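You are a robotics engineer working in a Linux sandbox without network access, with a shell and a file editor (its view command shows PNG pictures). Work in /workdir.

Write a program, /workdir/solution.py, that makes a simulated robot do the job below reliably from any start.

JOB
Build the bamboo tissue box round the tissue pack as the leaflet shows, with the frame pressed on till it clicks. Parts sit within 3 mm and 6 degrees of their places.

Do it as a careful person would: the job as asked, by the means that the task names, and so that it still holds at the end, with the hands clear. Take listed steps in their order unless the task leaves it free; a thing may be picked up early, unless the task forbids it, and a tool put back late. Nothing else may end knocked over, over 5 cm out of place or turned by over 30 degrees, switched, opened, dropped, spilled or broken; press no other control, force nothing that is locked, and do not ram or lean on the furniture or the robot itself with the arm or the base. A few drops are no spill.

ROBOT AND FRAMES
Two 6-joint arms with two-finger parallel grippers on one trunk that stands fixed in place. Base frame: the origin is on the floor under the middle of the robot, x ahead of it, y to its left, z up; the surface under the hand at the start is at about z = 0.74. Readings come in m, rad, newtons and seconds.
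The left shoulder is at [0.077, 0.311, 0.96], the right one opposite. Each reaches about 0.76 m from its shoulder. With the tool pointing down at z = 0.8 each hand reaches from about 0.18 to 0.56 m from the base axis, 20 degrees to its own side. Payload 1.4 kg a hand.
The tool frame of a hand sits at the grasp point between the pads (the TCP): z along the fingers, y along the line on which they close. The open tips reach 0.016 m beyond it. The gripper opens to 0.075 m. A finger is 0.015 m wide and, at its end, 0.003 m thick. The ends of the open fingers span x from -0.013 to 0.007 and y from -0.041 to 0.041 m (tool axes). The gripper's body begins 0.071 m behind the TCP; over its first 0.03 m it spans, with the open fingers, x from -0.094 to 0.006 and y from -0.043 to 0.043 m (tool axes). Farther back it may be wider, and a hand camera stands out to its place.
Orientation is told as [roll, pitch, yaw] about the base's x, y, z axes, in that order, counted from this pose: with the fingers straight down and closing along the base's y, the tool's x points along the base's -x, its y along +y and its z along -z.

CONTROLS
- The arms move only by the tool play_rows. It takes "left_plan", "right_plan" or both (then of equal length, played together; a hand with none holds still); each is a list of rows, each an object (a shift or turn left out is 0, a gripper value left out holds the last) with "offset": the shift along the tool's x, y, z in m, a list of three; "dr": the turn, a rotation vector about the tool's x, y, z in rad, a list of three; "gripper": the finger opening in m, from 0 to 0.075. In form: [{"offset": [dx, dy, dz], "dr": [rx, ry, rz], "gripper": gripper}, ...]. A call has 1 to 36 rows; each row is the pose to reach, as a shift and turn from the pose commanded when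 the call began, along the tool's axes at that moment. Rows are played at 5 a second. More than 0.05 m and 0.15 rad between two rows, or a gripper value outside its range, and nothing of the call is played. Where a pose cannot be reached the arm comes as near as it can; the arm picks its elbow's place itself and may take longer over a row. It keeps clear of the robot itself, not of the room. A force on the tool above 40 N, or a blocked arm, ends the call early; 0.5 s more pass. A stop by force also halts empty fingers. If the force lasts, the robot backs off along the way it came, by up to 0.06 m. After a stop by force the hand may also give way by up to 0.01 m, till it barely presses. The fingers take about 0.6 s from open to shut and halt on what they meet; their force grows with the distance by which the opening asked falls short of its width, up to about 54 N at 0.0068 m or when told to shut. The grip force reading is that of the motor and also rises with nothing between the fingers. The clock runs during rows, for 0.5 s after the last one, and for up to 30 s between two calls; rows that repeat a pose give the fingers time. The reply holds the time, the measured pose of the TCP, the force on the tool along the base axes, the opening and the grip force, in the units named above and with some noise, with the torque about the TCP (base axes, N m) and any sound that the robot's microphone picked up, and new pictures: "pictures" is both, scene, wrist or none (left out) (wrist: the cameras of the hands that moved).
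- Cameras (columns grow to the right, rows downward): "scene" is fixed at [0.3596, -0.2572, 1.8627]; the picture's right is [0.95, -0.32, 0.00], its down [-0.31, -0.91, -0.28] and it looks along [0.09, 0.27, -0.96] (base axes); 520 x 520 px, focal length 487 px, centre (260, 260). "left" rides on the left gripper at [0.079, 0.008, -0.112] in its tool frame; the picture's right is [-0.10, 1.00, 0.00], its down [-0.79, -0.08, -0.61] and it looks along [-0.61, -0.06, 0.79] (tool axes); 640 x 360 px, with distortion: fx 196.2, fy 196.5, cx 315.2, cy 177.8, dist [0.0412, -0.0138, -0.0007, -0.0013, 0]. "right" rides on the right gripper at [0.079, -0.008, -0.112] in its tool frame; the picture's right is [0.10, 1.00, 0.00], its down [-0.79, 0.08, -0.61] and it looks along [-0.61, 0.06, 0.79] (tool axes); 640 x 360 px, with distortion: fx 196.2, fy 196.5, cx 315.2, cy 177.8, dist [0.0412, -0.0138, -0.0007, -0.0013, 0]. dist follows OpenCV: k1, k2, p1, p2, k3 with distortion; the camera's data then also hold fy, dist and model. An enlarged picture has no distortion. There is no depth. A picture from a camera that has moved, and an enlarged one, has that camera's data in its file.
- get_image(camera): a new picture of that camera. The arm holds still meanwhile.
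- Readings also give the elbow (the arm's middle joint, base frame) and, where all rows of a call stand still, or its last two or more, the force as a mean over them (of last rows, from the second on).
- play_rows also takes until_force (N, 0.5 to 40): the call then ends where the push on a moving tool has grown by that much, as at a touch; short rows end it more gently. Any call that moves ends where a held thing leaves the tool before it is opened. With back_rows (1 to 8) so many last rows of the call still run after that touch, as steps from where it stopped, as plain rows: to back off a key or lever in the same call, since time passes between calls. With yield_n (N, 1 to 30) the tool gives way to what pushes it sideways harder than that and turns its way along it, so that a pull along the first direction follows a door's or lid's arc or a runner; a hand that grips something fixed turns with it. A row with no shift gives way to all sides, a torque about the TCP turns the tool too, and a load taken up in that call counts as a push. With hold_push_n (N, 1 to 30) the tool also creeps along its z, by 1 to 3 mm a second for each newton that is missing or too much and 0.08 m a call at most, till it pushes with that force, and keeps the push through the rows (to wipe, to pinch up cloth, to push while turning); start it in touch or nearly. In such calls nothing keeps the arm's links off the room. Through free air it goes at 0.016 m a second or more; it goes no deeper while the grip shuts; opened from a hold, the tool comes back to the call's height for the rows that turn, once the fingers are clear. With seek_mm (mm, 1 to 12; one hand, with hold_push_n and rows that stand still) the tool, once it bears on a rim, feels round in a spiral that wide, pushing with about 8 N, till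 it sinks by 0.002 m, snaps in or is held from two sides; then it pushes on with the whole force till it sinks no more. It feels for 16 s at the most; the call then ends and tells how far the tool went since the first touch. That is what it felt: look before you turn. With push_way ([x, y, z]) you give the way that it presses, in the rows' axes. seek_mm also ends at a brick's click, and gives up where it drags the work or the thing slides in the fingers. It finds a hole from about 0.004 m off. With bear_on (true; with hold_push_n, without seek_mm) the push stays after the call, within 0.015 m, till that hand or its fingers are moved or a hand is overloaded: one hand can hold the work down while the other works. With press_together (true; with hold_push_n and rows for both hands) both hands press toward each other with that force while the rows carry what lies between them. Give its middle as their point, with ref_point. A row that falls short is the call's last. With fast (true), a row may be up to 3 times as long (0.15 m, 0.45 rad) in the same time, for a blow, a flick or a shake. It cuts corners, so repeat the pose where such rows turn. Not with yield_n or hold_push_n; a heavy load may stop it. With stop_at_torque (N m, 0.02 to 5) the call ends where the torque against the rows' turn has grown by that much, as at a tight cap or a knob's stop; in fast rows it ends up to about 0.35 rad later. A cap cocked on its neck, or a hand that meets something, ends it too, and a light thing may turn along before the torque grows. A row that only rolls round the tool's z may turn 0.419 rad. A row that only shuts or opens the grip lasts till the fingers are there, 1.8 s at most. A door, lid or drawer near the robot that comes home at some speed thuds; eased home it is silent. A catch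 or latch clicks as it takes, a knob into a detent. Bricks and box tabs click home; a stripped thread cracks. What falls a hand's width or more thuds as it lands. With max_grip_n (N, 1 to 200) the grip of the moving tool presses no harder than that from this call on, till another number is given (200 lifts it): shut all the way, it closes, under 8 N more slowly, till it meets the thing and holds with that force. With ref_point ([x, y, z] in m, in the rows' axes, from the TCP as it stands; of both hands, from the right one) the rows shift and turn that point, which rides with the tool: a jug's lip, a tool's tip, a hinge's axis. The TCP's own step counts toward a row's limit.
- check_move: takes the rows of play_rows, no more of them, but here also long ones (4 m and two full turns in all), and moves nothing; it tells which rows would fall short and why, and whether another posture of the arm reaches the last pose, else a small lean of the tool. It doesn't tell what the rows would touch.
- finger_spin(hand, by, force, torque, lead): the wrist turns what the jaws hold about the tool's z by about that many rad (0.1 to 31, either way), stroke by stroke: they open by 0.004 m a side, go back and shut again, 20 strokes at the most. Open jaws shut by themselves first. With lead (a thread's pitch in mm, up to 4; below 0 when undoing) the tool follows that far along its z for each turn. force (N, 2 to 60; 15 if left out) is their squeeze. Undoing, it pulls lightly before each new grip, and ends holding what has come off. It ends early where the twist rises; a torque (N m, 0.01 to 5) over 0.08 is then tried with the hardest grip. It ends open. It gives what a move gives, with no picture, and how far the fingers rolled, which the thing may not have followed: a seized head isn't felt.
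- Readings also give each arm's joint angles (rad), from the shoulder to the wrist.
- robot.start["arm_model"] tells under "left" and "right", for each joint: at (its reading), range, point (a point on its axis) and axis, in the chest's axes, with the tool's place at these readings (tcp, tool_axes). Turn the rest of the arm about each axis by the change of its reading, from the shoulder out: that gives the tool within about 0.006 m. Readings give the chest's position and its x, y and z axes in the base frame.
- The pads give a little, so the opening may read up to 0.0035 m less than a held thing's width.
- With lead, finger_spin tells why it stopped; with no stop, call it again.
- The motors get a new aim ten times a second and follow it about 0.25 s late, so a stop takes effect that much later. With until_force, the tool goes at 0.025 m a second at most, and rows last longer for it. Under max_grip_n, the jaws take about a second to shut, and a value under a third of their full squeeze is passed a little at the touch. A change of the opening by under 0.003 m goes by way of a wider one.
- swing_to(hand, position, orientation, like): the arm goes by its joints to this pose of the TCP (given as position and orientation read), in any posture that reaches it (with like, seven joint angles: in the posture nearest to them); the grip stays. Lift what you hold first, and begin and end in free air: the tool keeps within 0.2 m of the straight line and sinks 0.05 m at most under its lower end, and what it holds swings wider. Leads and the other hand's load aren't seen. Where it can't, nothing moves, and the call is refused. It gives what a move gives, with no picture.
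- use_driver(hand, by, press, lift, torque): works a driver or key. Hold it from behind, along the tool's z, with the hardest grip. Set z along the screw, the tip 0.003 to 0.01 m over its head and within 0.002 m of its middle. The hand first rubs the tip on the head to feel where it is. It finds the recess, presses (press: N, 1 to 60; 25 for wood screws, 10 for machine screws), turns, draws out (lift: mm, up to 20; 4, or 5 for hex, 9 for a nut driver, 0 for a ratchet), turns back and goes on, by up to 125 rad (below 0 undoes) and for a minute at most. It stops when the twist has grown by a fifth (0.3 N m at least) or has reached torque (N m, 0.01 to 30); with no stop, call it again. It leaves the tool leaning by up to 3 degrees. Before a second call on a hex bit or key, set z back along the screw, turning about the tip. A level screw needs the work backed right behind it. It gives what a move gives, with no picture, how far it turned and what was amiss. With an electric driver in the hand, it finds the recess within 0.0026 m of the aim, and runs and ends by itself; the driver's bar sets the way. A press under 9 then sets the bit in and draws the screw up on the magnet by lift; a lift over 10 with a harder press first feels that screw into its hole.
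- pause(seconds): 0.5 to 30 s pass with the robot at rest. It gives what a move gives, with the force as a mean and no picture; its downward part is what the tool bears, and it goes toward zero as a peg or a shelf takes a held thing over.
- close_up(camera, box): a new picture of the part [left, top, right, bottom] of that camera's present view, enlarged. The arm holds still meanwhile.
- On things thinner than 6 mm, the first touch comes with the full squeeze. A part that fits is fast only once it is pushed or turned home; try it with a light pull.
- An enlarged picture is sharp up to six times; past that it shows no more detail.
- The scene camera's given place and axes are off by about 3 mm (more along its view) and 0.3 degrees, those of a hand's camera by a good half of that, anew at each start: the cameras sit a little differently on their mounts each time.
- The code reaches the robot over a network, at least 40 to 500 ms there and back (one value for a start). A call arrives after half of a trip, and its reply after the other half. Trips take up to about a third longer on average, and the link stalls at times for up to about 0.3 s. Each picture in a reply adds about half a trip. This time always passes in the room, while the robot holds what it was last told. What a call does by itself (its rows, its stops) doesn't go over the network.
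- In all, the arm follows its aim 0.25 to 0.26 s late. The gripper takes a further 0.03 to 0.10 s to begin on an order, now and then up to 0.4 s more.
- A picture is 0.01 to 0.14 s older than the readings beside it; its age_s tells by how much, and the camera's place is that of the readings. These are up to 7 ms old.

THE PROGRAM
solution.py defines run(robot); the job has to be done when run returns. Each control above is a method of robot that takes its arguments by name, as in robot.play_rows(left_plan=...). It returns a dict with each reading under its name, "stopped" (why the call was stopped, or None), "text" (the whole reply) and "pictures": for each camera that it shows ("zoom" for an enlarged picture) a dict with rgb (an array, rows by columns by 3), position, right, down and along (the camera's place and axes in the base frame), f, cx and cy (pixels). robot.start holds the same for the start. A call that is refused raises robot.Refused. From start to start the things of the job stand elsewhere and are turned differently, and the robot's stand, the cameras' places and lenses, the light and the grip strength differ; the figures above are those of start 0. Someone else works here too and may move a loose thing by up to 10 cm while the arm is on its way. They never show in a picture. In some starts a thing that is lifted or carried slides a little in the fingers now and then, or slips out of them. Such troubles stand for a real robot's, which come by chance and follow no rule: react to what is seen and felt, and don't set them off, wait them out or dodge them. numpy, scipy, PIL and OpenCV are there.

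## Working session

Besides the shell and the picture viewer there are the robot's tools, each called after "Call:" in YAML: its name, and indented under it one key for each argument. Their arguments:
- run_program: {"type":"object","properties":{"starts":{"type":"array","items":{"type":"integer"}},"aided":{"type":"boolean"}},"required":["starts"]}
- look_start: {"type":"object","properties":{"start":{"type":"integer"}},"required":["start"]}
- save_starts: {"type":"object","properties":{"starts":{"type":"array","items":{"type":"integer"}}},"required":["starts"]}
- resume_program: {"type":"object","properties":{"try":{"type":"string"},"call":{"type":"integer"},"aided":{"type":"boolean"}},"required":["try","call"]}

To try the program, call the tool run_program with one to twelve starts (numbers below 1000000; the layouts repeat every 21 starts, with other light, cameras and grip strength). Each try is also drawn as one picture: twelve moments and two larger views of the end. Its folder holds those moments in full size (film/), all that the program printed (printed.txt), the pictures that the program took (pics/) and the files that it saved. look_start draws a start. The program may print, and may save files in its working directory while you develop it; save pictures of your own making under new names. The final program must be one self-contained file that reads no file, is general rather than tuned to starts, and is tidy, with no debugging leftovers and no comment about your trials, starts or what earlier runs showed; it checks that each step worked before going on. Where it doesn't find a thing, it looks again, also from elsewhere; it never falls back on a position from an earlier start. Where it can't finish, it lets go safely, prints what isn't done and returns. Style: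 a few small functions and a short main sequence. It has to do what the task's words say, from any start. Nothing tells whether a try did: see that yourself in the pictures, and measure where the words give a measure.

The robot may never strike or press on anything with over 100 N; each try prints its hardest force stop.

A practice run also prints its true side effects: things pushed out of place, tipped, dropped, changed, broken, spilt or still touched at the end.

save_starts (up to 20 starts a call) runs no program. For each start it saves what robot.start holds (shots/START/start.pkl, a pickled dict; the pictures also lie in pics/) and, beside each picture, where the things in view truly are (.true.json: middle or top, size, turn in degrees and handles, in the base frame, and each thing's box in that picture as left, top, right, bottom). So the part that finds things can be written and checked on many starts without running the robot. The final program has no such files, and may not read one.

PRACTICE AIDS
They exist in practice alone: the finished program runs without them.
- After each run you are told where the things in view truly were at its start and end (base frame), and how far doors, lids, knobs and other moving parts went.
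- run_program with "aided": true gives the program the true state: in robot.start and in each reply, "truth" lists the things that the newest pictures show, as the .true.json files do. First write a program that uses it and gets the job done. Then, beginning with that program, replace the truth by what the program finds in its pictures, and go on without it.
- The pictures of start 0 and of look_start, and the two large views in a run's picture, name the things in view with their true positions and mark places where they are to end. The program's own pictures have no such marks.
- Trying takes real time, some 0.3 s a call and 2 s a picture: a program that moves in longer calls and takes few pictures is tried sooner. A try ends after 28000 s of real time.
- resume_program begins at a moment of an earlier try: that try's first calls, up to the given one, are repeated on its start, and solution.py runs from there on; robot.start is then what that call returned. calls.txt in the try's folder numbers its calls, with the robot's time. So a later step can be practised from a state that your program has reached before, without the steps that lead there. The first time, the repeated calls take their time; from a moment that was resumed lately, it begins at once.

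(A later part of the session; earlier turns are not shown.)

```bash
cd /workdir; cat src/f_plan.py src/g_steps.py
```

```text
# ---------------------------------------------------------------- planning grasps and moves

Grasp = namedtuple("Grasp", "tool width gap cost")
Move = namedtuple("Move", "arm grasp place cost")
Pull = namedtuple("Pull", "arm tool stroke")

# For each hold: quarter turns, offset across the part, width there, opening, height of the tips, slides along it, cost.
HOLDS = {
    "board": [((0, 2), 33, 6, 22, 16.8, (0, 13, 26), 0)],
    "pack": [((0,), 0, 58, 71, 22, (0, 17, 34), 0)],
    "post": [((0, 1), 0, 20, 34, 48, (0,), 0)],
    "plate": [((0,), 0, 56, 66, 1.5, (0, 15, 30), 0), ((0, 2), 21, 14, 30, 1.5, (0,), 0.2)],
    "short": [((0,), 0, 4, 16, 61, (0, 12, 24), 0)],
    "long": [((0,), 0, 4, 16, 61, (0, 18, 36), 0)],
    "frame": [((0, 2), 49.5, 21, 36, 1.5, (0, 16, 32), 0), ((1, 3), 64.5, 21, 36, 1.5, (0, 18), 0.2)],
    "lid": [((0, 2), 30, 32, 48, 7.5, (0,), 0), ((1, 3), 45, 32, 50, 7.5, (0,), 0.5)],
    "rack": [((0, 2), 72.9, 14.2, 17, 14, (0, 24, 48), 0)],
    "stand": [((0,), 0, 50, 66, 6, (0, 55, 100), 0)],
}
TILTS = (0, 0.2, 0.4, 0.55, 0.7, 0.8, 0.95, -0.2, -0.4)
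HOOKS = ((0, 0), (0.3, 0), (0.55, 0), (0.75, 0), (0.6, 1.57), (0.6, -1.57), (0.8, 1.57), (0.8, -1.57), (0.92, 1.57),
         (0.92, -1.57), (1.02, 1.4), (1.02, -1.4))
HOLDERS = {"post": "stand", "short": "rack", "long": "rack"}
WORK_AREA = np.array([(0.19, -0.58), (0.9, 0.58)])
HANDIEST = np.array([0.3, 0.0])


def on_tips(point, tool):
    """The tool, turned as it is, with its shut fingertips' lowest edge at this point."""
    tips = blades(0.0) @ tool[:3, :3].T
    lowest = tips[tips[:, 2] < tips[:, 2].min() + 0.0005]
    return pose(point - np.r_[lowest[:, :2].mean(axis=0), lowest[:, 2].min()], tool[:3, :3])


@functools.cache
def grasps(kind):
    """The ways to hold a part, in its own frame."""
    out = []
    for quarters, offset, width, gap, height, slides, cost in HOLDS[kind]:
        for quarter, slide, flip, tilt in itertools.product(quarters, {s * d for d in slides for s in (-1, 1)}, (0, 1), TILTS):
            tool = tool_at((0, 0, 0), flip * math.pi, tilt)
            tool = shifted(pose((0, 0, on_tips(np.zeros(3), tool)[2, 3]), tool[:3, :3]), np.array([slide, offset, height]) / 1000)
            tool = shifted(tool, -tool[:3, 2] * (1, 1, 0) * (0.002 if kind == "post" else 0.009))
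            out.append(Grasp(flat(0, 0, 0, quarter * math.pi / 2) @ tool, width / 1000, gap / 1000, cost + tilt ** 2 + abs(slide) / 80))
    return out


@functools.cache
def hull_points(kind):
    """Points all over the box round a part."""
    corners = np.vstack(SHAPES[kind].corners) * 1000
    return lattice(np.minimum(corners.min(axis=0), 0), corners.max(axis=0), 9)


def free_spot(kind, at, relief):
    points = apply(at, hull_points(kind))
    points[:, 2] = TABLE + 0.006
    return relief.clears(points, wide=True) and ((points[:, :2] > WORK_AREA[0]) & (points[:, :2] < WORK_AREA[1])).all()


def accessible(arm, kind, at, grasp, relief):
    """Whether the arm can bring the part down to this pose from above, or take it up from there."""
    tool, cargo = at @ grasp.tool, apply(inv(grasp.tool), hull_points(kind))
    if not arm.fits(tool, grasp.gap, relief):
        return False
    way = arm.way_up(tool, cargo)
    if way is None:
        return False
    for lower, upper in zip(way, way[1:]):
        drawn_in = np.abs(upper - tool)[:2, 3].max() > 1e-6
        if drawn_in and not all(relief.clears(apply(t, cargo), wide=True) and arm.fits(t, grasp.gap, relief) for t in (lower, upper)):
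            return False
    return True


def tightness(room):
    return 2.5 * max(0.0, 0.25 - room) if room > 0.035 else math.inf


class Planner:
    """Chooses arms, grasps and places from what the bench holds."""

    def __init__(self, bench, arms):
        self.bench, self.arms, self.site = bench, arms, flat(*HANDIEST, TABLE, math.pi / 4)

    def choose_site(self):
        """Finds the handiest place for the box that the stand and the rack leave free."""
        relief = Relief(self.bench.all(*HOLDERS.values()))
        relief.wide = grown(relief.wide, 0.02)
        shifts = sorted(itertools.product(np.arange(0, 0.13, 0.01), np.arange(-0.14, 0.15, 0.01)), key=norm)
        sites = (flat(*(HANDIEST + shift), TABLE, math.pi / 4) for shift in shifts)
        self.site = next((at for at in sites if free_spot("board", at, relief)), self.site)

    def on_site(self, body):
        relief = Relief([body])
        relief.wide = grown(relief.wide, 0.012)
        return not free_spot("board", self.site, relief)

    def relief(self, body):
        return Relief(self.bench.without(*self.bench.group(body)))

    def ranked(self, kind, at):
        """Each arm's grasps that are within its reach at this pose, the easiest first."""
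        moves = [Move(arm, grasp, at, grasp.cost + tightness(arm.room(at @ grasp.tool))) for arm in self.arms for grasp in grasps(kind)]
        return sorted((move for move in moves if move.cost < math.inf), key=lambda move: move.cost)

    def takes(self, kind, at, relief):
        return (move for move in self.ranked(kind, at) if accessible(move.arm, kind, at, move.grasp, relief))

    def holds(self, body):
        """The grasp in which a part is held, or else those in which it can be taken."""
        held = [Move(arm, arm.grasp, None, 0.0) for arm in self.arms if arm.load is body]
        return held or list(self.takes(body.kind, body.pose, self.relief(body)))

    def carry(self, body, places, takes):
        """The easiest way to bring a part to one of these places in one grasp, or None."""
        relief = self.relief(body)
        moves = [take._replace(place=at, cost=take.cost + tightness(take.arm.room(at @ take.grasp.tool))) for take in takes for at in places]
        moves = sorted((move for move in moves if move.cost < math.inf), key=lambda move: move.cost)
        return next((move for move in moves if accessible(move.arm, body.kind, move.place, move.grasp, relief)), None)

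    def spots(self, body):
        """Free places in a part's holder or on the table, those that are handy for an arm first."""
        if body.kind in HOLDERS:
            holder, others = self.bench.all(HOLDERS[body.kind])[0], self.bench.without(body)
            homes = [part.pose for part in as_packed(holder.kind, holder.pose)[1:]]
            homes = [at for at in homes if all(norm(at[:3, 3] - other.pose[:3, 3]) > 0.015 for other in others)]
            return [at @ flat(0, 0, 0, quarter * math.pi / 2) for at in homes for quarter in range(0, 4, 1 if body.kind == "post" else 2)]
        relief = Relief(self.bench.without(body))
        relief.wide = grown(relief.wide, 0.016)
        grid = itertools.product(np.arange(0.26, 0.56, 0.04), np.arange(-0.48, 0.5, 0.04), np.arange(12) * math.pi / 6)
        spots = [flat(x, y, TABLE, yaw) for x, y, yaw in grid if norm(self.site[:2, 3] - (x, y)) > 0.21]
        spots = [at for at in spots if free_spot(body.kind, at, relief)]
        return sorted(spots, key=lambda at: min(abs(norm(at[:2, 3] - s[:2]) - 0.38) for s in SHOULDER.values())
                      + 0.3 * norm(at[:3, 3] - body.pose[:3, 3]))

    def stage(self, body, places, limit, takes):
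        """A move to a free spot from which the part can go on to one of these places at less than the given cost."""
        relief = self.relief(body)
        finals = [move for at in places for move in self.ranked(body.kind, at)
                  if move.cost < limit and accessible(move.arm, body.kind, at, move.grasp, relief)]
        for spot in self.spots(body)[:400] if takes and finals else ():
            onward = (m for m in finals if m.cost + tightness(m.arm.room(spot @ m.grasp.tool)) < limit)
            move = self.carry(body, [spot], takes[:12])
            if move and any(accessible(m.arm, body.kind, spot, m.grasp, relief) for m in onward):
                return move
        return None

    def slides(self, body, relief):
        """Shifts over the table that meet nothing, the shortest first."""
        ways = [rot(Z * k * math.pi / 12) @ X for k in range(5, 20)]
        for distance in np.arange(0.01, 0.3, 0.01):
            ways = [way for way in ways if free_spot(body.kind, shifted(body.pose, way * distance), relief)]
            yield from (way * distance for way in ways)

    def hook(self, body, stroke):
        """A way to catch an edge of a part with shut fingertips and draw it along, or None."""
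        way, edges = stroke / norm(stroke), body.shape.edges
        edges = edges[(np.abs(edges[:, [5, 8]]).max(axis=1) < 0.01) & (edges[:, 11] > 0.5) & (edges[:, 2] > 0.005)][::2]
        points, normals = apply(body.pose, edges[:, :3]), edges[:, 6:9] @ body.pose[:3, :3].T
        askew = np.abs(np.cross(points - body.pose[:3, 3], way)[:, 2]) / 0.03 + 8 * (1 + normals @ way)
        everything, others = Relief(self.bench.bodies), self.relief(body)
        for (pitch, roll), arm in itertools.product(HOOKS, self.arms):
            out = body.pose[:3, 3] - SHOULDER[arm.hand]
            turned = tool_at((0, 0, 0), math.atan2(out[1], out[0]), pitch) @ flat(0, 0, 0, roll)
            for k, (back, depth) in itertools.product(np.argsort(askew)[:(askew < 1.3).sum()], ((0.008, 0.006), (0.014, 0.006), (0.019, 0.005))):
                tool = on_tips(points[k] + normals[k] * back - Z * depth, turned)
                path = [shifted(tool, (stroke + way * back) * share) for share in np.linspace(0, 1, 6)]
                if (all(arm.room(t) > 0.03 for t in path) and everything.clears(apply(tool, blades(0.0)))
                        and all(arm.fits(t, 0.0, others) for t in path) and arm.way_up(tool, np.zeros((0, 3)))):
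                    return Pull(arm, tool, stroke + way * 0.008)
        return None

    def nearer(self, body):
        """Shifts of a part, or of its holder, that bring it within reach: into easy reach if possible."""
        group = self.bench.group(body.base or body)
        others = self.bench.without(*group)
        for limit, shift in itertools.product((0.6, 1.0, 1.5), self.slides(group[0], Relief(others))):
            moves = [move for move in self.ranked(body.kind, shifted(body.pose, shift)) if move.cost < limit]
            relief = moves and Relief(others + [Body(b.kind, shifted(b.pose, shift)) for b in group if b is not body])
            if any(accessible(move.arm, body.kind, move.place, move.grasp, relief) for move in moves):
                yield shift

    def pull(self, body):
        """The first stroke toward where a part that is out of reach can be grasped, or None."""
        return next(filter(None, (self.hook(body, shift * min(1.0, 0.07 / norm(shift))) for shift in self.nearer(body))), None)

    def tow(self, holder, shifts):
        """A move that slides a stand or a rack by the first of these shifts that an arm can manage, or None."""
        takes, relief = list(self.takes(holder.kind, holder.pose, Relief(self.bench.without(holder)))), self.relief(holder)
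        for shift in shifts if takes else ():
            way = between(holder.pose, shifted(holder.pose, shift), 0.02)
            move = self.carry(holder, way[-1:], takes)
            if move and all(move.arm.fits(at @ move.grasp.tool, move.grasp.gap, relief) for at in way):
                return move
        return None


# ---------------------------------------------------------------- handling one part

SQUEEZE = {"pack": 20}
NOTHING = np.zeros((0, 3))
SETTLED = (0.002, 0.002, 0.002, 0.02, 0.02, 0.04)

# For each seat, in mm: its depth, how far a try pushes past its rim, and the play along and across the part.
Seat = namedtuple("Seat", "depth probe along across")
FREE = 9
SEATS = {"pack": Seat(6, 7, FREE, 1.5), "post": Seat(10, 7, 1.1, 1.1), "plate": Seat(0, 2, FREE, FREE),
         "short": Seat(75, 5.5, 2, 0.6), "long": Seat(75, 5.5, 2, 0.6), "frame": Seat(8, 5, 1.5, 1.5), "lid": Seat(6, 6, 2, 2)}


def entry_height(kind, base):
    """How far above its place a part is clear of all that guides it."""
    return 0.0 if base is None else 0.014 if base.kind == "rack" else SEATS[kind].depth / 1000


def unguided(kind):
    """Whether nothing but the aim sets a part along, and across, its seat."""
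    return np.array(SEATS[kind][2:]) == FREE


def above(arm, tool, height):
    raised = arm.within_reach(shifted(tool, Z * height), 0.01)
    if raised is None:
        raise Trouble("no room above")
    return raised


def must_see(arm, *bodies, **options):
    if not arm.look(*bodies, **options):
        raise Trouble(f"the {bodies[0].kind} is not where it was")


def hover(arm, body, hold, gap):
    """Brings the hand over a pose on a part, looking at it from high up and again from near."""
    for least in (400, 320):
        way = arm.way_up(body.pose @ hold, NOTHING)
        if way is None or arm.room(way[0]) < 0 or not arm.fits(way[0], gap, Relief(arm.bench.without(*arm.bench.group(body)))):
            raise Trouble(f"the {body.kind} has been moved")
        if least == 400:
            arm.travel(way[-1], gap=gap)
            must_see(arm, body.base or body, least=least)
        else:
            arm.follow(way[:1:-1] or way[-1:], pace=0.02, rest=1)
            arm.note_lag()
            must_see(arm, body, least=least)


def descend(arm, body, hold):
    goal = body.pose @ hold
    arm.steer(above(arm, goal, 0.024))
    if not arm.feel(goal, 12) and norm(gap_between(arm.tool, goal)[:3]) > 0.002:
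        raise Trouble(f"the fingers met something above the {body.kind}")
    print("   at", mm(gap_between(arm.tool, goal)))  # DEBUG


def check_grooves(arm, post):
    found = find_grooves(arm.view, post, arm.bench.without(post) + gripper(arm.tool, arm.gap))
    if abs(wrap(yaw_of(found) - yaw_of(post.pose))) > 1:
        post.pose = found
        raise Trouble("the post faces another way")


def grip(arm, body, grasp):
    hover(arm, body, grasp.tool, grasp.gap)
    if body.kind == "post":
        check_grooves(arm, body)
    descend(arm, body, grasp.tool)
    arm.set_gap(0.0, max_grip_n=SQUEEZE.get(body.kind, 200))
    if not arm.closed_on(grasp):
        arm.set_gap(grasp.gap)
        raise Trouble(f"the fingers did not close on the {body.kind}")
    arm.grasp = grasp


def pick(body, move):
    arm, lift = move.arm, entry_height(body.kind, body.base) + 0.008
    grip(arm, body, move.grasp)
    miss = gap_between(inv(arm.tool) @ body.pose @ move.grasp.tool, np.eye(4)) * (1, 0, 1, 0, 1, 0)
    arm.grip = arm.first_grip = nudged(np.eye(4), miss) @ inv(move.grasp.tool)
    arm.load, body.base = body, None
    arm.line(shifted(arm.true(arm.command), Z * lift), pace=0.005)
    arm.look(body)


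def release(arm):
    arm.load = None
    arm.set_gap(arm.grasp.gap)
    arm.line(above(arm, arm.tool, 0.03), pace=0.01)


def set_down(arm, place):
    body = arm.load
    arm.travel(above(arm, place @ inv(arm.grip), 0.015))
    arm.look(body)
    arm.feel(shifted(place, -Z * 0.002) @ inv(arm.grip), 8)
    if body.points()[:, 2].min() > TABLE + 0.005 + 0.006 * (body.kind == "lid"):
        raise Trouble(f"something lies under the {body.kind}")
    release(arm)
    body.pose = flat(*body.pose[:2, 3], TABLE, yaw_of(body.pose))
    must_see(arm, body, loose={body: PUSHED / 4})


class Search:
    """Guesses at how far a seat lies off the aim (along, across, turned), weighed by the tries that missed it."""

    def __init__(self, kind):
        half, seat = np.vstack(SHAPES[kind].corners).max(axis=0), SEATS[kind]
        rows = [(1000 / seat.along * np.array([1, 0, s * half[1]]), 1000 / seat.across * np.array([0, 1, s * half[0]])) for s in (-1, 1)]
        self.play = np.vstack(rows)
        self.guesses = np.random.default_rng(0).standard_t(3, (800, 3)) * (0.0005, 0.0005, 0.005)
        self.guesses[0], self.weights = 0, np.ones(800)

    def fits(self, offset):
        return np.abs((self.guesses - offset) @ self.play.T).max(axis=1) < 1

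    def best(self):
        if (self.weights == 1).all():
            return np.zeros(3)
        return max(self.guesses, key=lambda guess: self.weights @ self.fits(guess) - norm(guess[:2]) * 1000)

    def missed(self, offset):
        self.weights *= np.where(self.fits(offset), 0.15, 0.99)


def lower_in(arm, base, place):
    """Tries about a seat till the part in hand sinks into it."""
    body, search, trim = arm.load, Search(arm.load.kind), np.zeros(3)
    entry = entry_height(body.kind, base)
    foot = np.vstack(body.shape.corners) * (1, 1, 0)

    def goal(height, offset=(0, 0, 0)):
        return base.pose @ place @ flat(offset[0], offset[1], height, offset[2]) @ inv(arm.grip)

    def miss():
        return gap_between(inv(base.pose @ place) @ body.pose, np.eye(4))[[0, 1, 5]]

    def sinks(height, offset, **options):
        arm.steer(goal(height, offset), **options)
        top = apply(inv(base.pose @ place) @ body.pose, foot)[:, 2].max()
        print("   down", round(height * 1000), "top", round(top * 1000, 1), "off", mm(np.r_[offset[:2], 0, 0, 0, offset[2]])[[0, 1, 5]], mm(gap_between(inv(base.pose @ place) @ body.pose, np.eye(4))), arm.force)  # DEBUG
        return top < max(height, 0) + 0.003

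    arm.travel(above(arm, goal(entry), 0.025))
    must_see(arm, base, body)
    for attempt in range(12):
        arm.steer(goal(entry + 0.005))
        arm.note_lag()
        if attempt % 3 == 0:
            must_see(arm, base, body)
        offset = search.best() + trim
        arm.steer(goal(entry + 0.002, offset))
        tried = miss()
        print("   tried", mm(np.r_[tried[:2], 0, 0, 0, tried[2]])[[0, 1, 5]], "grip", mm(gap_between(arm.grip, inv(arm.grasp.tool))))  # DEBUG
        if sinks(entry - SEATS[body.kind].probe / 1000, offset) and (sinks(-0.002, offset, until_force=15) or body.kind == "frame"):
            off = miss()[:2] * unguided(body.kind)
            if norm(off) < 0.001 + 0.0001 * attempt:
                return
            trim[:2] -= 0.7 * off
        else:
            search.missed(tried)
        arm.steer(goal(entry + 0.005, offset))
        if arm.adrift:
            arm.settle(arm.command)
    raise Trouble(f"the {body.kind} does not go in")


def sits_well(arm, body, place):
    """Looks at a part that has been let go, if need be from farther up too."""
    base, leeway = body.base, 0.002 if unguided(body.kind).any() else 0.003
    for rise in (0, 0.03):
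        if rise:
            arm.line(above(arm, arm.tool, rise), pace=0.01)
        body.pose = base.pose @ place
        seen = arm.look(base, body, loose={body: SETTLED})
        miss = gap_between(inv(base.pose) @ body.pose, place)
        print("SEATED", body.kind, seen, mm(miss))  # DEBUG
        if seen and norm(miss[:2]) < leeway and abs(miss[2]) < 0.003 and norm(miss[3:]) < 0.06:
            body.pose = base.pose @ place
            return True
    return False


def seat(arm, at, base):
    body, place = arm.load, inv(base.pose) @ at
    lower_in(arm, base, place)
    release(arm)
    body.base = base
    if not sits_well(arm, body, place) and body.kind != "frame":
        body.pose = flat(*body.pose[:2, 3], max(body.pose[2, 3], TABLE + place[2, 3]), yaw_of(body.pose))
        body.base = None
        raise Trouble(f"the {body.kind} does not sit in its place")


def drag(body, pull):
    arm, hold = pull.arm, inv(body.pose) @ pull.tool
    hover(arm, body, hold, 0.0)
    descend(arm, body, hold)
    arm.feel(shifted(body.pose @ hold, pull.stroke), 20)
    arm.line(above(arm, arm.tool, 0.03), pace=0.01)
    body.pose = shifted(body.pose, pull.stroke * (1 - 0.014 / norm(pull.stroke)))
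    must_see(arm, body, loose={body: PUSHED}, least=480)


def tow(holder, move):
    arm, shift = move.arm, move.place[:3, 3] - holder.pose[:3, 3]
    grip(arm, holder, move.grasp)
    start = arm.tool
    arm.feel(shifted(holder.pose @ move.grasp.tool, shift), 18)
    arm.bench.shift(holder, shifted(holder.pose, gap_between(arm.tool, start)[:3] * (1, 1, 0)))
    release(arm)
    must_see(arm, holder, loose={holder: PUSHED / 4}, least=400)


def press(arm, body, hold):
    """Presses on a part with shut fingertips; the soft arm turns the depth of the command into force."""
    hover(arm, body, hold, 0.0)
    arm.steer(shifted(body.pose @ hold, Z * 0.004))
    arm.steer(shifted(body.pose @ hold, -Z * 0.015), pace=0.002, rest=2)
    arm.line(above(arm, body.pose @ hold, 0.02))
```

```bash
cd /workdir; cat src/h_build.py src/z_run.py dev/dbg.py dev/mock.py dev/sum.sh
```

```text
# ---------------------------------------------------------------- the leaflet's steps

# For each kind of part, in the leaflet's order: its places on the board, each with the poses that fill it.
PLACES = {
    "pack": [[flat(0, 0, 0.016, k * math.pi) for k in (0, 1)]],
    "post": [[flat(x / 1000, y / 1000, 0.016, k * math.pi / 2)] for k, (x, y) in enumerate(CORNERS)],
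    "plate": [[flat(0, 0, 0.066, k * math.pi) for k in (0, 1)]],
    "short": [[flat(x, 0, 0.016, k * math.pi / 2) for k in (1, 3)] for x in (-0.064, 0.064)],
    "long": [[flat(0, y, 0.016, k * math.pi) for k in (0, 1)] for y in (-0.049, 0.049)],
    "frame": [[flat(0, 0, 0.091, k * math.pi) for k in (0, 1)]],
    "lid": [[flat(0, 0, 0.097, k * math.pi) for k in (0, 1)]],
}
RAILS = ((0, 0.0495), (0, -0.0495), (0.0645, 0), (-0.0645, 0))
LOOKOUTS = ((0.4, 0.2, -0.4), (0.4, 0.36, 0.3), (0.36, 0.05, -0.8))
EASY = 0.7


class Builder:
    def __init__(self, robot):
        self.robot, self.bench, self.overhead = robot, Bench(), Overhead(robot)
        self.arms = [Arm(robot, self.bench, hand) for hand in SIDE]
        self.planner = Planner(self.bench, self.arms)
        self.homes = {}

    @property
    def board(self):
        return self.bench.all("board")[0]

    @property
    def loads(self):
        return [arm.load for arm in self.arms if arm.load]

    def use(self, arm):
        for other in self.arms:
            if other is not arm and not other.parked:
                other.park()
        return arm

    def cameras(self):
        """The cameras in the order in which they are tried, each once the arms are placed for it."""
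        for place in ("back", "aside"):
            for arm in self.arms:
                arm.park(place)
            yield self.overhead
        for arm, (x, y, yaw) in itertools.product([arm for arm in self.arms if not arm.load], LOOKOUTS):
            self.calibrate(arm)
            side = SIDE[arm.hand]
            self.use(arm).travel(arm.within_reach(tool_at((x, y * side, 0.99), yaw * side, 0.75)))
            yield arm

    def take_stock(self):
        missing = [kind for kind in LOOSE if not any(body.base or body in self.loads for body in self.bench.all(kind))]
        for camera in self.cameras():
            missing = self.bench.survey(camera, missing)
            print("SURVEY missing", missing)  # DEBUG
            if not missing:
                return
        unknown = [kind for kind in missing if not self.bench.all(kind)]
        if unknown:
            raise Trouble("not found: " + ", ".join(unknown))

    def calibrate(self, arm):
        if len(arm.shots) < 3:
            self.use(arm).calibrate()

    def find_kit(self):
        if not self.bench.bodies:
            self.take_stock()
        for arm in self.arms:
            self.calibrate(arm)

    def put_aside(self, move):
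        body = self.use(move.arm).load
        if body.kind in HOLDERS:
            seat(move.arm, move.place, self.bench.all(HOLDERS[body.kind])[0])
        else:
            set_down(move.arm, move.place)

    def take(self, body, move):
        if self.use(move.arm).load is not body:
            pick(body, move)

    def draw_near(self, body):
        """Drags a part that is out of reach, or tows its holder."""
        move = self.planner.tow(body.base, self.planner.nearer(body)) if body.base else self.planner.pull(body)
        if move is None:
            raise Trouble(f"the {body.kind} is out of reach")
        self.use(move.arm)
        if body.base:
            print("TOW", move.arm.hand, mm(gap_between(move.place, body.base.pose)))  # DEBUG
            self.homes.setdefault(body.base, body.base.pose)
            tow(body.base, move)
        else:
            print("PULL", move.arm.hand, move.stroke * 1000, round(math.acos(min(1, -move.tool[2, 2])), 2))  # DEBUG
            drag(body, move)

    def fetch(self, body, places):
        """Gets a part into a hand, held so that it can go to one of the places."""
        for _ in range(12):
            takes = self.planner.holds(body)
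            move = self.planner.carry(body, places(), takes)
            if move and body in self.loads:
                return move
            staged = None if move and move.cost < EASY else self.planner.stage(body, places(), 0.5 * move.cost if move else 2 * EASY, takes)
            print("PLAN", body.kind, *[m and (m.arm.hand, round(float(m.cost), 2), m.grasp.tool[:3, 3] * 1000, round(math.acos(min(1, -m.grasp.tool[2, 2])), 2)) for m in (move, staged)])  # DEBUG
            if staged or move:
                self.take(body, staged or move)
                if staged:
                    self.put_aside(staged)
            elif takes and takes[0].cost < EASY:
                break
            else:
                self.draw_near(body)
        raise Trouble(f"no grasp brings the {body.kind} to its place")

    def clear_site(self):
        self.planner.choose_site()
        for body in self.bench.all("pack", "plate", "frame", "lid"):
            if body in self.loads or self.planner.on_site(body):
                places = [self.planner.site @ at for at in PLACES[body.kind][0]]
                move = self.planner.stage(body, places, EASY, self.planner.holds(body))
                if move is None:
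                    raise Trouble(f"no spot is free for the {body.kind}")
                print("CLEAR", body.kind, move.place[:2, 3])  # DEBUG
                self.take(body, move)
                self.put_aside(move)

    def lay_board(self):
        if self.board not in self.loads:
            self.clear_site()
        self.put_aside(self.fetch(self.board, lambda: [self.planner.site @ flat(0, 0, 0, k * math.pi) for k in (0, 1)]))

    def open_places(self, kind):
        filled = [inv(self.board.pose) @ body.pose for body in self.bench.all(kind) if body.base is self.board]
        return [self.board.pose @ at for place in PLACES[kind] for at in place
                if all(norm(at[:3, 3] - other[:3, 3]) > 0.02 for other in filled)]

    def ease(self, body):
        move = self.planner.carry(body, self.open_places(body.kind), self.planner.holds(body))
        return -math.inf if body in self.loads or not body.base else move.cost if move else math.inf

    def fit(self, kind):
        """Fits all parts of a kind, the easiest first."""
        while self.open_places(kind):
            print("=====", kind)  # DEBUG
            body = min((body for body in self.bench.all(kind) if body.base is not self.board), key=self.ease)
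            move = self.fetch(body, lambda: self.open_places(kind))
            move.arm.heard = ""
            seat(self.use(move.arm), move.place, self.board)

    def click_frame(self):
        """Presses on the frame's rails in turn unless it has been heard to click."""
        frame = self.bench.all("frame")[0]
        place = min(PLACES["frame"][0], key=lambda at: norm(gap_between(self.board.pose @ at, frame.pose)))
        for x, y in RAILS + ((None, None),):
            if any(sound in arm.heard for arm in self.arms for sound in ("snap", "click")):
                break
            if x is None:
                print("The frame has been pressed all round, but no click was heard.")
                break
            holds = [on_tips(np.array([x, y, 0.012]), tool_at((0, 0, 0), k * math.pi / 2)) for k in range(4)]
            arm, hold = max(itertools.product(self.arms, holds), key=lambda pair: pair[0].room(frame.pose @ pair[1]))
            print("PRESS", x, y)  # DEBUG
            press(self.use(arm), frame, hold)
        frame.pose = self.board.pose @ place

    def put_back_holders(self):
        for holder, home in self.homes.items():
            shift = home[:3, 3] - holder.pose[:3, 3]
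            if norm(shift) > 0.02:
                move = self.planner.tow(holder, (shift * share for share in (1, 0.9, 0.8, 0.7, 0.6)))
                if move is None:
                    raise Trouble(f"the {holder.kind} cannot be pushed back")
                print("TOW back", move.arm.hand, mm(gap_between(move.place, holder.pose)))  # DEBUG
                self.use(move.arm)
                tow(holder, move)

    def attempt(self, step, *arguments):
        """Does a step; after trouble it takes stock and tries again."""
        for tries_left in range(7, -1, -1):
            try:
                if tries_left < 7:
                    self.take_stock()
                return step(*arguments)
            except (Trouble, self.robot.Refused) as trouble:
                print("TROUBLE", trouble)  # DEBUG
                if not tries_left:
                    raise Trouble(str(trouble)) from trouble

    def withdraw(self):
        """Puts down what is still in a hand and takes both hands clear."""
        for body in self.loads:
            takes = self.planner.holds(body)
            move = next(filter(None, (self.planner.carry(body, [spot], takes) for spot in self.planner.spots(body))), None)
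            if move is None:
                raise Trouble(f"no spot is free for the {body.kind}")
            self.put_aside(move)
        self.use(None)


def run(robot):
    builder = Builder(robot)
    steps = {"find the kit": (builder.find_kit,), "lay the floor board": (builder.lay_board,),
             "set the tissue pack": (builder.fit, "pack"), "plug in the posts": (builder.fit, "post"),
             "lay the press plate": (builder.fit, "plate"), "slide in the short panels": (builder.fit, "short"),
             "slide in the long panels": (builder.fit, "long"), "set the frame": (builder.fit, "frame"),
             "press the frame home": (builder.click_frame,), "set the lid": (builder.fit, "lid")}
    try:
        for name in list(steps):
            builder.attempt(*steps[name])
            del steps[name]
    except Trouble as trouble:
        print(f"Stopped, as {trouble}. Not done: {', '.join(steps)}.")
    for step in (builder.withdraw, builder.put_back_holders, builder.withdraw):
        try:
            builder.attempt(step)
        except Trouble as trouble:
            print(f"Not tidied up, as {trouble}.")

import pickle, time, builtins, traceback
from PIL import Image
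np.set_printoptions(precision=2,suppress=True,linewidth=200)
OUT=open('out.txt','w'); NLOOK=[0]; DUMP=True; T0=time.time()
def print(*a): builtins.print(*a,file=OUT,flush=True)
def drawfit(fit,s=1.5):
    im=cv2.resize(fit.view.rgb,None,fx=s,fy=s,interpolation=cv2.INTER_CUBIC)
    if len(fit.rest)==0: return im
    for p in fit.pixels(fit.amount*0): cv2.circle(im,tuple(((p+.5)*s-.5).round().astype(int)),0,(255,255,0),-1)
    for p,f in zip(fit.pixels(fit.amount),fit.found):
        cv2.circle(im,tuple((((p+.5)*s-.5)*16).round().astype(int)),14,(0,0,255) if f>.5 else (255,0,0),-1,cv2.LINE_AA,4)
    return im
def mm(t): return np.r_[t[:3]*1000,np.degrees(t[3:])].round(1)
def record(arm,fit,focus):
    NLOOK[0]+=1; Image.fromarray(drawfit(fit)).save(f'look{NLOOK[0]:03d}.jpg',quality=88)
    if DUMP: pickle.dump(dict(rgb=fit.view.rgb,f=fit.view.f,centre=fit.view.centre,camera=fit.view.camera,bodies=[(b.kind,fit.pose_of(b),b is arm.load,b.base.kind if b.base else None) for b in fit.bodies],gap=arm.gap,tool=arm.tool,hand=arm.hand),open(f'look{NLOOK[0]:03d}.pkl','wb'))
    T=arm.tool; back=inv(fit.motions()[0])
    s=f'  look{NLOOK[0]:03d} {arm.hand[0]} tool {mm(gap_between(back@T,T))}'
    for b in focus: s+=f' | {b.kind} {fit.support(b):.2f}/{fit.seen(b):.0f} {mm(gap_between((np.eye(4) if b is arm.load else back)@fit.pose_of(b),b.pose))}'
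    if arm.load and getattr(arm.robot,'truth',None):
        c=[t for t in arm.robot.truth if KIND.get(t['name'])==arm.load.kind]
        if c:
            pts=np.vstack(arm.load.shape.corners); mid=(pts.min(0)*(arm.load.kind=='post')+pts.max(0))/2*Z
            t=min(c,key=lambda t:norm(np.array(t['centre'])-arm.load.pose[:3,3]-mid))
            s+=f" || inhand true {(apply(inv(back@T),np.array(t['centre']))*1000).round(1)} est {(apply(inv(T)@fit.pose_of(arm.load),mid)*1000).round(1)} tilt {t['tilt']}"
    print(s)
KIND={'floor board':'board','grooved post':'post','short panel':'short','long panel':'long','tissue pack':'pack','press plate':'plate','slotted lid':'lid','box frame':'frame','post stand':'stand','panel rack':'rack'}
class Rec:
    def __init__(s, robot): s.r=robot; s.start=robot.start; s.Refused=robot.Refused; s.n=0; s.truth=None
    def __getattr__(s, name):
        def f(**k):
            s.n+=1; r=getattr(s.r,name)(**k)
            if 'truth' in r: s.truth=r['truth']
            if name=='get_image': Image.fromarray(r['pictures']['scene']['rgb']).save(f'scene{s.n}.png') if 'scene' in r['pictures'] else 0; pickle.dump(r['pictures'],open(f'scene{s.n}.pkl','wb'))
            if name=='pause' and 'heard' in r['text']: print(r['text'])
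            if name in('play_rows','swing_to'):
                h=k.get('hand') or ('left' if 'left_plan' in k else 'right')
                ex=[l for l in r['text'].split('\n') if not l.startswith(('left_','right_','time','chest','left joints','right joints'))]
                print(f"    #{s.n} t{r['time']} {name[:5]} {h[0]} n{len(k.get(h+'_plan',[]))}",{a:b for a,b in k.items() if a not in('left_plan','right_plan','hand','position','orientation')} or '',r[h+'_position'],'F',r[h+'_force'],'gap',r[h+'_finger_gap'],r[h+'_gripper_force'],ex or '')
            return r
        return f
_run=run
def run(robot):
    try: _run(Rec(robot))
    except BaseException: print(traceback.format_exc()); builtins.print(traceback.format_exc()[-600:])
    print('real',round(time.time()-T0),'cpu',round(time.process_time()))
# kinematic dry run of the whole sequence (no vision, no physics)
__name__='x'
exec(open('dev/t_plan.py').read())
exec(compile(open('src/z_run.py').read(),'z_run','exec'))
import builtins,traceback
def mm(t): return np.r_[t[:3]*1000,np.degrees(t[3:])].round(0)
LOG=[]
def print(*a):
    s=' '.join(str(x) for x in a)
    if not s.startswith((' ','SEATED','SURVEY','=====')): LOG.append(s)
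class Mock:
    class Refused(Exception): pass
    def __init__(s,i):
        s.start=pickle.load(open(f'shots/{i}/start.pkl','rb')); s.T={h:read_pose(s.start,h) for h in SIDE}; s.g={h:.075 for h in SIDE}; s.t=0; s.width=0; s.lowest=9
    def reply(s):
        r={'stopped':None,'text':'heard: snap'}
        for h in SIDE:
            r[h+'_position']=s.T[h][:3,3]; r[h+'_orientation']=Rotation.from_matrix(s.T[h][:3,:3]@DOWN).as_euler('xyz'); r[h+'_finger_gap']=s.g[h]; r[h+'_force']=[0,0,0]
        return r
    def play_rows(s,left_plan=None,right_plan=None,**k):
        h='left' if left_plan else 'right'; rows=left_plan or right_plan; s.t+=.2*len(rows)+.7
        prev=np.eye(4)
        for r in rows:
            T=pose(r['offset'],rot(r['dr'])); g=gap_between(T,prev); assert norm(g[:3])<=.05 and norm(g[3:])<=.15,g; prev=T
            if 'gripper' in r: s.g[h]=r['gripper'] or (s.width if 'max_grip_n' in k else 0)
        s.T[h]=s.T[h]@T
        return s.reply()
    def swing_to(s,hand,position,orientation): s.T[hand]=pose(position,Rotation.from_euler('xyz',orientation).as_matrix()@DOWN); return s.reply()
    def pause(s,seconds): return s.reply()
def look(self,*f,**k): self.shots.append(0); self.robot.t+=2; return True
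Arm.look=look; Arm.find_fingers=lambda s:True
def check_grooves(a,p): pass
_grip=grip
def grip(arm,body,grasp): arm.robot.width=grasp.width-.001; _grip(arm,body,grasp)
def survey(self,camera,kinds):
    if not self.bodies:
        self.bodies=setup(LAYOUT)[0].bodies
        if SEED:
            rng=np.random.default_rng(SEED*100+LAYOUT)
            for k in LOOSE:
                b=self.all(k)[0]; r=Relief(self.without(*self.group(b)))
                for _ in range(20):
                    a=rng.uniform(0,6.3); at=shifted(b.pose,rng.uniform(.03,.1)*np.array([math.cos(a),math.sin(a),0]))@flat(0,0,0,rng.normal()*.2)
                    if free_spot(k,at,r) and at[0,3]<.77: break
                else: continue
                if rng.random()<.35: LOG.append(f'moved {k} {b.pose[:2,3]} -> {at[:2,3]}'); self.shift(b,at)
    return []
Bench.survey=survey
SEED=int(os.environ.get('SEED',0))
for LAYOUT in map(int,sys.argv[1:]):
    LOG.clear(); t=time.time(); m=Mock(LAYOUT)
    try: run(m)
    except Exception: LOG.append(traceback.format_exc())
    out=[]
    for l in LOG:
        l=re.sub(r"array\(\[[^\]]*\]\), ",'',l) if (re:=__import__('re')) else l
        l=l.replace("PLAN ","").replace(" None","-").replace("'left', ","L").replace("'right', ","R")
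        if re.match(r'\w+ \([LR]0\.[0-4]\d?, [\d.]+\)-$',l): continue
        out.append(l)
    builtins.print(f'## {LAYOUT} robot {m.t:.0f}s cpu {time.time()-t:.0f}s:',' | '.join(out),flush=True)
#!/bin/bash
# short log of a run dir
grep -E "=====|down|SEATED|heard|TROUBLE|PULL|PLAN|TOW|CLEAR|PRESS|SHIFTED|SURVEY|Stopped|Not tidied|Error|stopped in|Traceback" $1/out.txt | sed -e 's/  */ /g' -e 's/array(\[[^]]*\]), //g' -e 's/"stopped in row \([0-9]*\) ([a-z ]*): the force on the tool changed[^"]*"/STOP\1/' | cut -c1-${2:-150} | awk '/^ down/{printf "%s/%s ",$2,$4;next}/^=====/{printf "\n%s: ",$2;next}/^SEATED/{$1="";$2="";printf "S%s ",$0;next}/^PLAN/{$1="";$2="";printf "%s ",$0;next}{printf "«%s» ",$0}END{print ""}'
```

```bash
cd /workdir; cp -r src /tmp/src_bak3; ls runs | tail -15; grep -h -n "left the tool" runs/017_*/out.txt | cut -c1-420; echo; grep -n -B6 -A22 "slipped" runs/017_start36/out.txt | cut -c1-330 | head -80
```

```text
015_start17
015_start18
015_start6
017_start21
017_start23
017_start25
017_start26
017_start28
017_start29
017_start32
017_start33
017_start34
017_start35
017_start36
017_start40
91:    #97 t259.7 play_ l n36  [0.6312, 0.1585, 0.914] F [-4.4, -0.7, -0.4] gap 0.0399 0.0 ['stopped in row 7 (left hand): the held thing left the tool; the commanded pose is now the measured one']
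310:    #294 t613.9 play_ l n26  [0.425, 0.3774, 0.7751] F [0.2, 0.2, 0.5] gap 0.0 45.6 ['stopped in row 1 (left hand): the held thing left the tool; the commanded pose is now the measured one']
311:TROUBLE stopped in row 1 (left hand): the held thing left the tool; the commanded pose is now the measured one
224:    #205 t481.3 play_ l n20 {'until_force': 20} [0.685, 0.1089, 0.7598] F [-2.5, 0.8, 0.4] gap 0.0002 37.0 ['stopped in row 14 (left hand): the held thing left the tool; the commanded pose is now the measured one']
77:    #87 t234.3 play_ r n33  [0.2755, 0.0143, 0.7872] F [-0.3, -0.4, 1.1] gap 0.0 40.7 ['stopped in row 1 (right hand): the held thing left the tool; the commanded pose is now the measured one']
78:TROUBLE stopped in row 1 (right hand): the held thing left the tool; the commanded pose is now the measured one
151:    #130 t356.1 play_ l n14  [0.2914, 0.4568, 0.9203] F [0.4, 0.4, 0.6] gap 0.0002 40.9 ['stopped in row 1 (left hand): the held thing left the tool; the commanded pose is now the measured one']
152:TROUBLE stopped in row 1 (left hand): the held thing left the tool; the commanded pose is now the measured one
153:Stopped, as stopped in row 1 (left hand): the held thing left the tool; the commanded pose is now the measured one. Not done: lay the floor board, set the tissue pack, plug in the posts, lay the press plate, slide in the short panels, slide in the long panels, set the frame, press the frame home, set the lid.

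70-   at [-1.1 -0.2  0.2  0.1 -0.2  0.2]
71-    #82 t223.8 play_ r n1 {'max_grip_n': 200} [0.4613, -0.0778, 0.7726] F [1.2, 2.1, 1.1] gap 0.0055 52.9 
72-    #83 t225.2 play_ r n2  [0.4602, -0.0775, 0.7777] F [2.4, 1.3, -3.5] gap 0.0055 53.0 
73-   wide board 0.93 0.93 0.6 [ 0.3  0.2 -0.1  0.1  0.   0. ]
74-  look018 r tool [-1.8  0.2  0.6 -0.2  0.1  0. ] | board 0.93/198 [-0.3 -0.   0.1 -0.1 -0.  -0. ] || inhand true [  7.6 -36.8  23. ] est [  2.1 -32.8  22.2] tilt 0
75-    #86 t233.2 play_ r n21  [0.276, 0.0142, 0.7867] F [-0.1, 0.8, 1.4] gap 0.0 41.4 
76:TROUBLE the board slipped out
77-    #87 t234.3 play_ r n33  [0.2755, 0.0143, 0.7872] F [-0.3, -0.4, 1.1] gap 0.0 40.7 ['stopped in row 1 (right hand): the held thing left the tool; the commanded pose is now the measured one']
78-TROUBLE stopped in row 1 (right hand): the held thing left the tool; the commanded pose is now the measured one
79-    #88 t242.6 play_ r n33  [0.0144, -0.5742, 0.9727] F [-0.8, -0.9, 0.3] gap 0.0 41.0 
80-    #89 t243.6 swing r n0  [0.0135, -0.5753, 0.9736] F [0.6, 1.4, -1.3] gap 0.0 40.2 
81-still frame 0.96 [ 0.3  3.2  0.  -0.   0.  -0. ]
82-still lid 0.93 [-1.4 -0.7  0.   0.   0.   0.2]
83-still stand 0.94 [-1.1 -1.4  0.  -0.  -0.  -0.2]
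84-still rack 0.93 [ 0.4  2.   0.  -0.   0.  -0.1]
85-still board 0.96 [ 3.7 -0.   0.  -0.   0.   0.1]
86-still plate 0.96 [-0.  -1.4  0.  -0.   0.  -0.2]
87-still pack 0.87 [-1.9  0.   0.  -0.   0.   0.1]
88-SURVEY missing []
89-PLAN board ('left', 0.0, array([ 0. , 33. , 32.4]), 0.0) None
90-    #91 t259.4 play_ l n32  [0.2787, 0.0305, 0.8893] F [-0.6, 0.6, 1.0] gap 0.0215 0.1 
91-  look019 l tool [-1.9 -1.  13.6 -0.4  0.9 -0.1] | board 0.96/176 [-2.4 -2.6  0.   0.  -0.   0.1]
92-    #94 t264.3 play_ l n7  [0.2785, 0.0297, 0.8029] F [-0.8, 0.3, 1.0] gap 0.0215 0.0 
93-  look020 l tool [-1.4 -0.7  1.4  0.7 -0.6  0. ] | board 0.84/221 [ 0.9  0.5 -0.  -0.   0.  -0.2]
94-    #97 t267.5 play_ l n2  [0.2794, 0.0306, 0.7952] F [-0.6, -0.2, 1.4] gap 0.0215 0.2 
95-    #98 t269.7 play_ l n7 {'until_force': 12} [0.2794, 0.0305, 0.7717] F [0.5, 0.0, 1.6] gap 0.0215 0.0 
96-   at [ 0.1  1.2 -0.2  0.5 -0.2  0.2]
97-    #99 t271.0 play_ l n1 {'max_grip_n': 200} [0.2792, 0.0305, 0.7718] F [0.0, 0.1, 3.3] gap 0.0053 53.0 
98-    #100 t272.2 play_ l n2  [0.2779, 0.0311, 0.7768] F [0.5, 0.5, -3.5] gap 0.0053 52.6 
--
144-    #125 t344.9 play_ l n26  [0.2806, 0.0329, 0.7742] F [-0.8, 1.9, 1.4] gap 0.005 53.2 
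145-   wide board 0.81 0.82 8.4 [0.7 0.1 2.  0.3 1.4 0. ]
146-  look025 l tool [0. 0. 0. 0. 0. 0.] | board 0.81/192 [-0.7 -0.3 -1.5 -0.7  1.1  0. ] || inhand true [  4.1 -35.6  37.9] est [  1.3 -32.8  22.8] tilt 0
147-    #128 t348.9 play_ l n5 {'until_force': 8} [0.2798, 0.0323, 0.774] F [-1.3, 1.7, 1.3] gap 0.005 53.1 ["stopped in row 2 (left hand): the force on the tool changed by as much as was asked; the commanded pose now lies on the row's line, as far along as the tool got"]
148-TROUBLE something lies under the board
149-    #129 t355.1 play_ l n27  [0.2914, 0.4566, 0.9204] F [0.6, 0.0, -0.1] gap 0.0002 41.2 ['heard: thud']
150:TROUBLE the board slipped out
151-    #130 t356.1 play_ l n14  [0.2914, 0.4568, 0.9203] F [0.4, 0.4, 0.6] gap 0.0002 40.9 ['stopped in row 1 (left hand): the held thing left the tool; the commanded pose is now the measured one']
152-TROUBLE stopped in row 1 (left hand): the held thing left the tool; the commanded pose is now the measured one
153-Stopped, as stopped in row 1 (left hand): the held thing left the tool; the commanded pose is now the measured one. Not done: lay the floor board, set the tissue pack, plug in the posts, lay the press plate, slide in the short panels, slide in the long panels, set the frame, press the frame home, set the lid.
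154-    #131 t360.0 play_ l n14  [0.0289, 0.5611, 0.959] F [-0.2, 4.1, 1.1] gap 0.0002 40.5 
155-    #132 t361.0 swing l n0  [0.0281, 0.5605, 0.9592] F [0.5, 0.5, -1.0] gap 0.0002 40.6 
156-real 648 cpu 87
```

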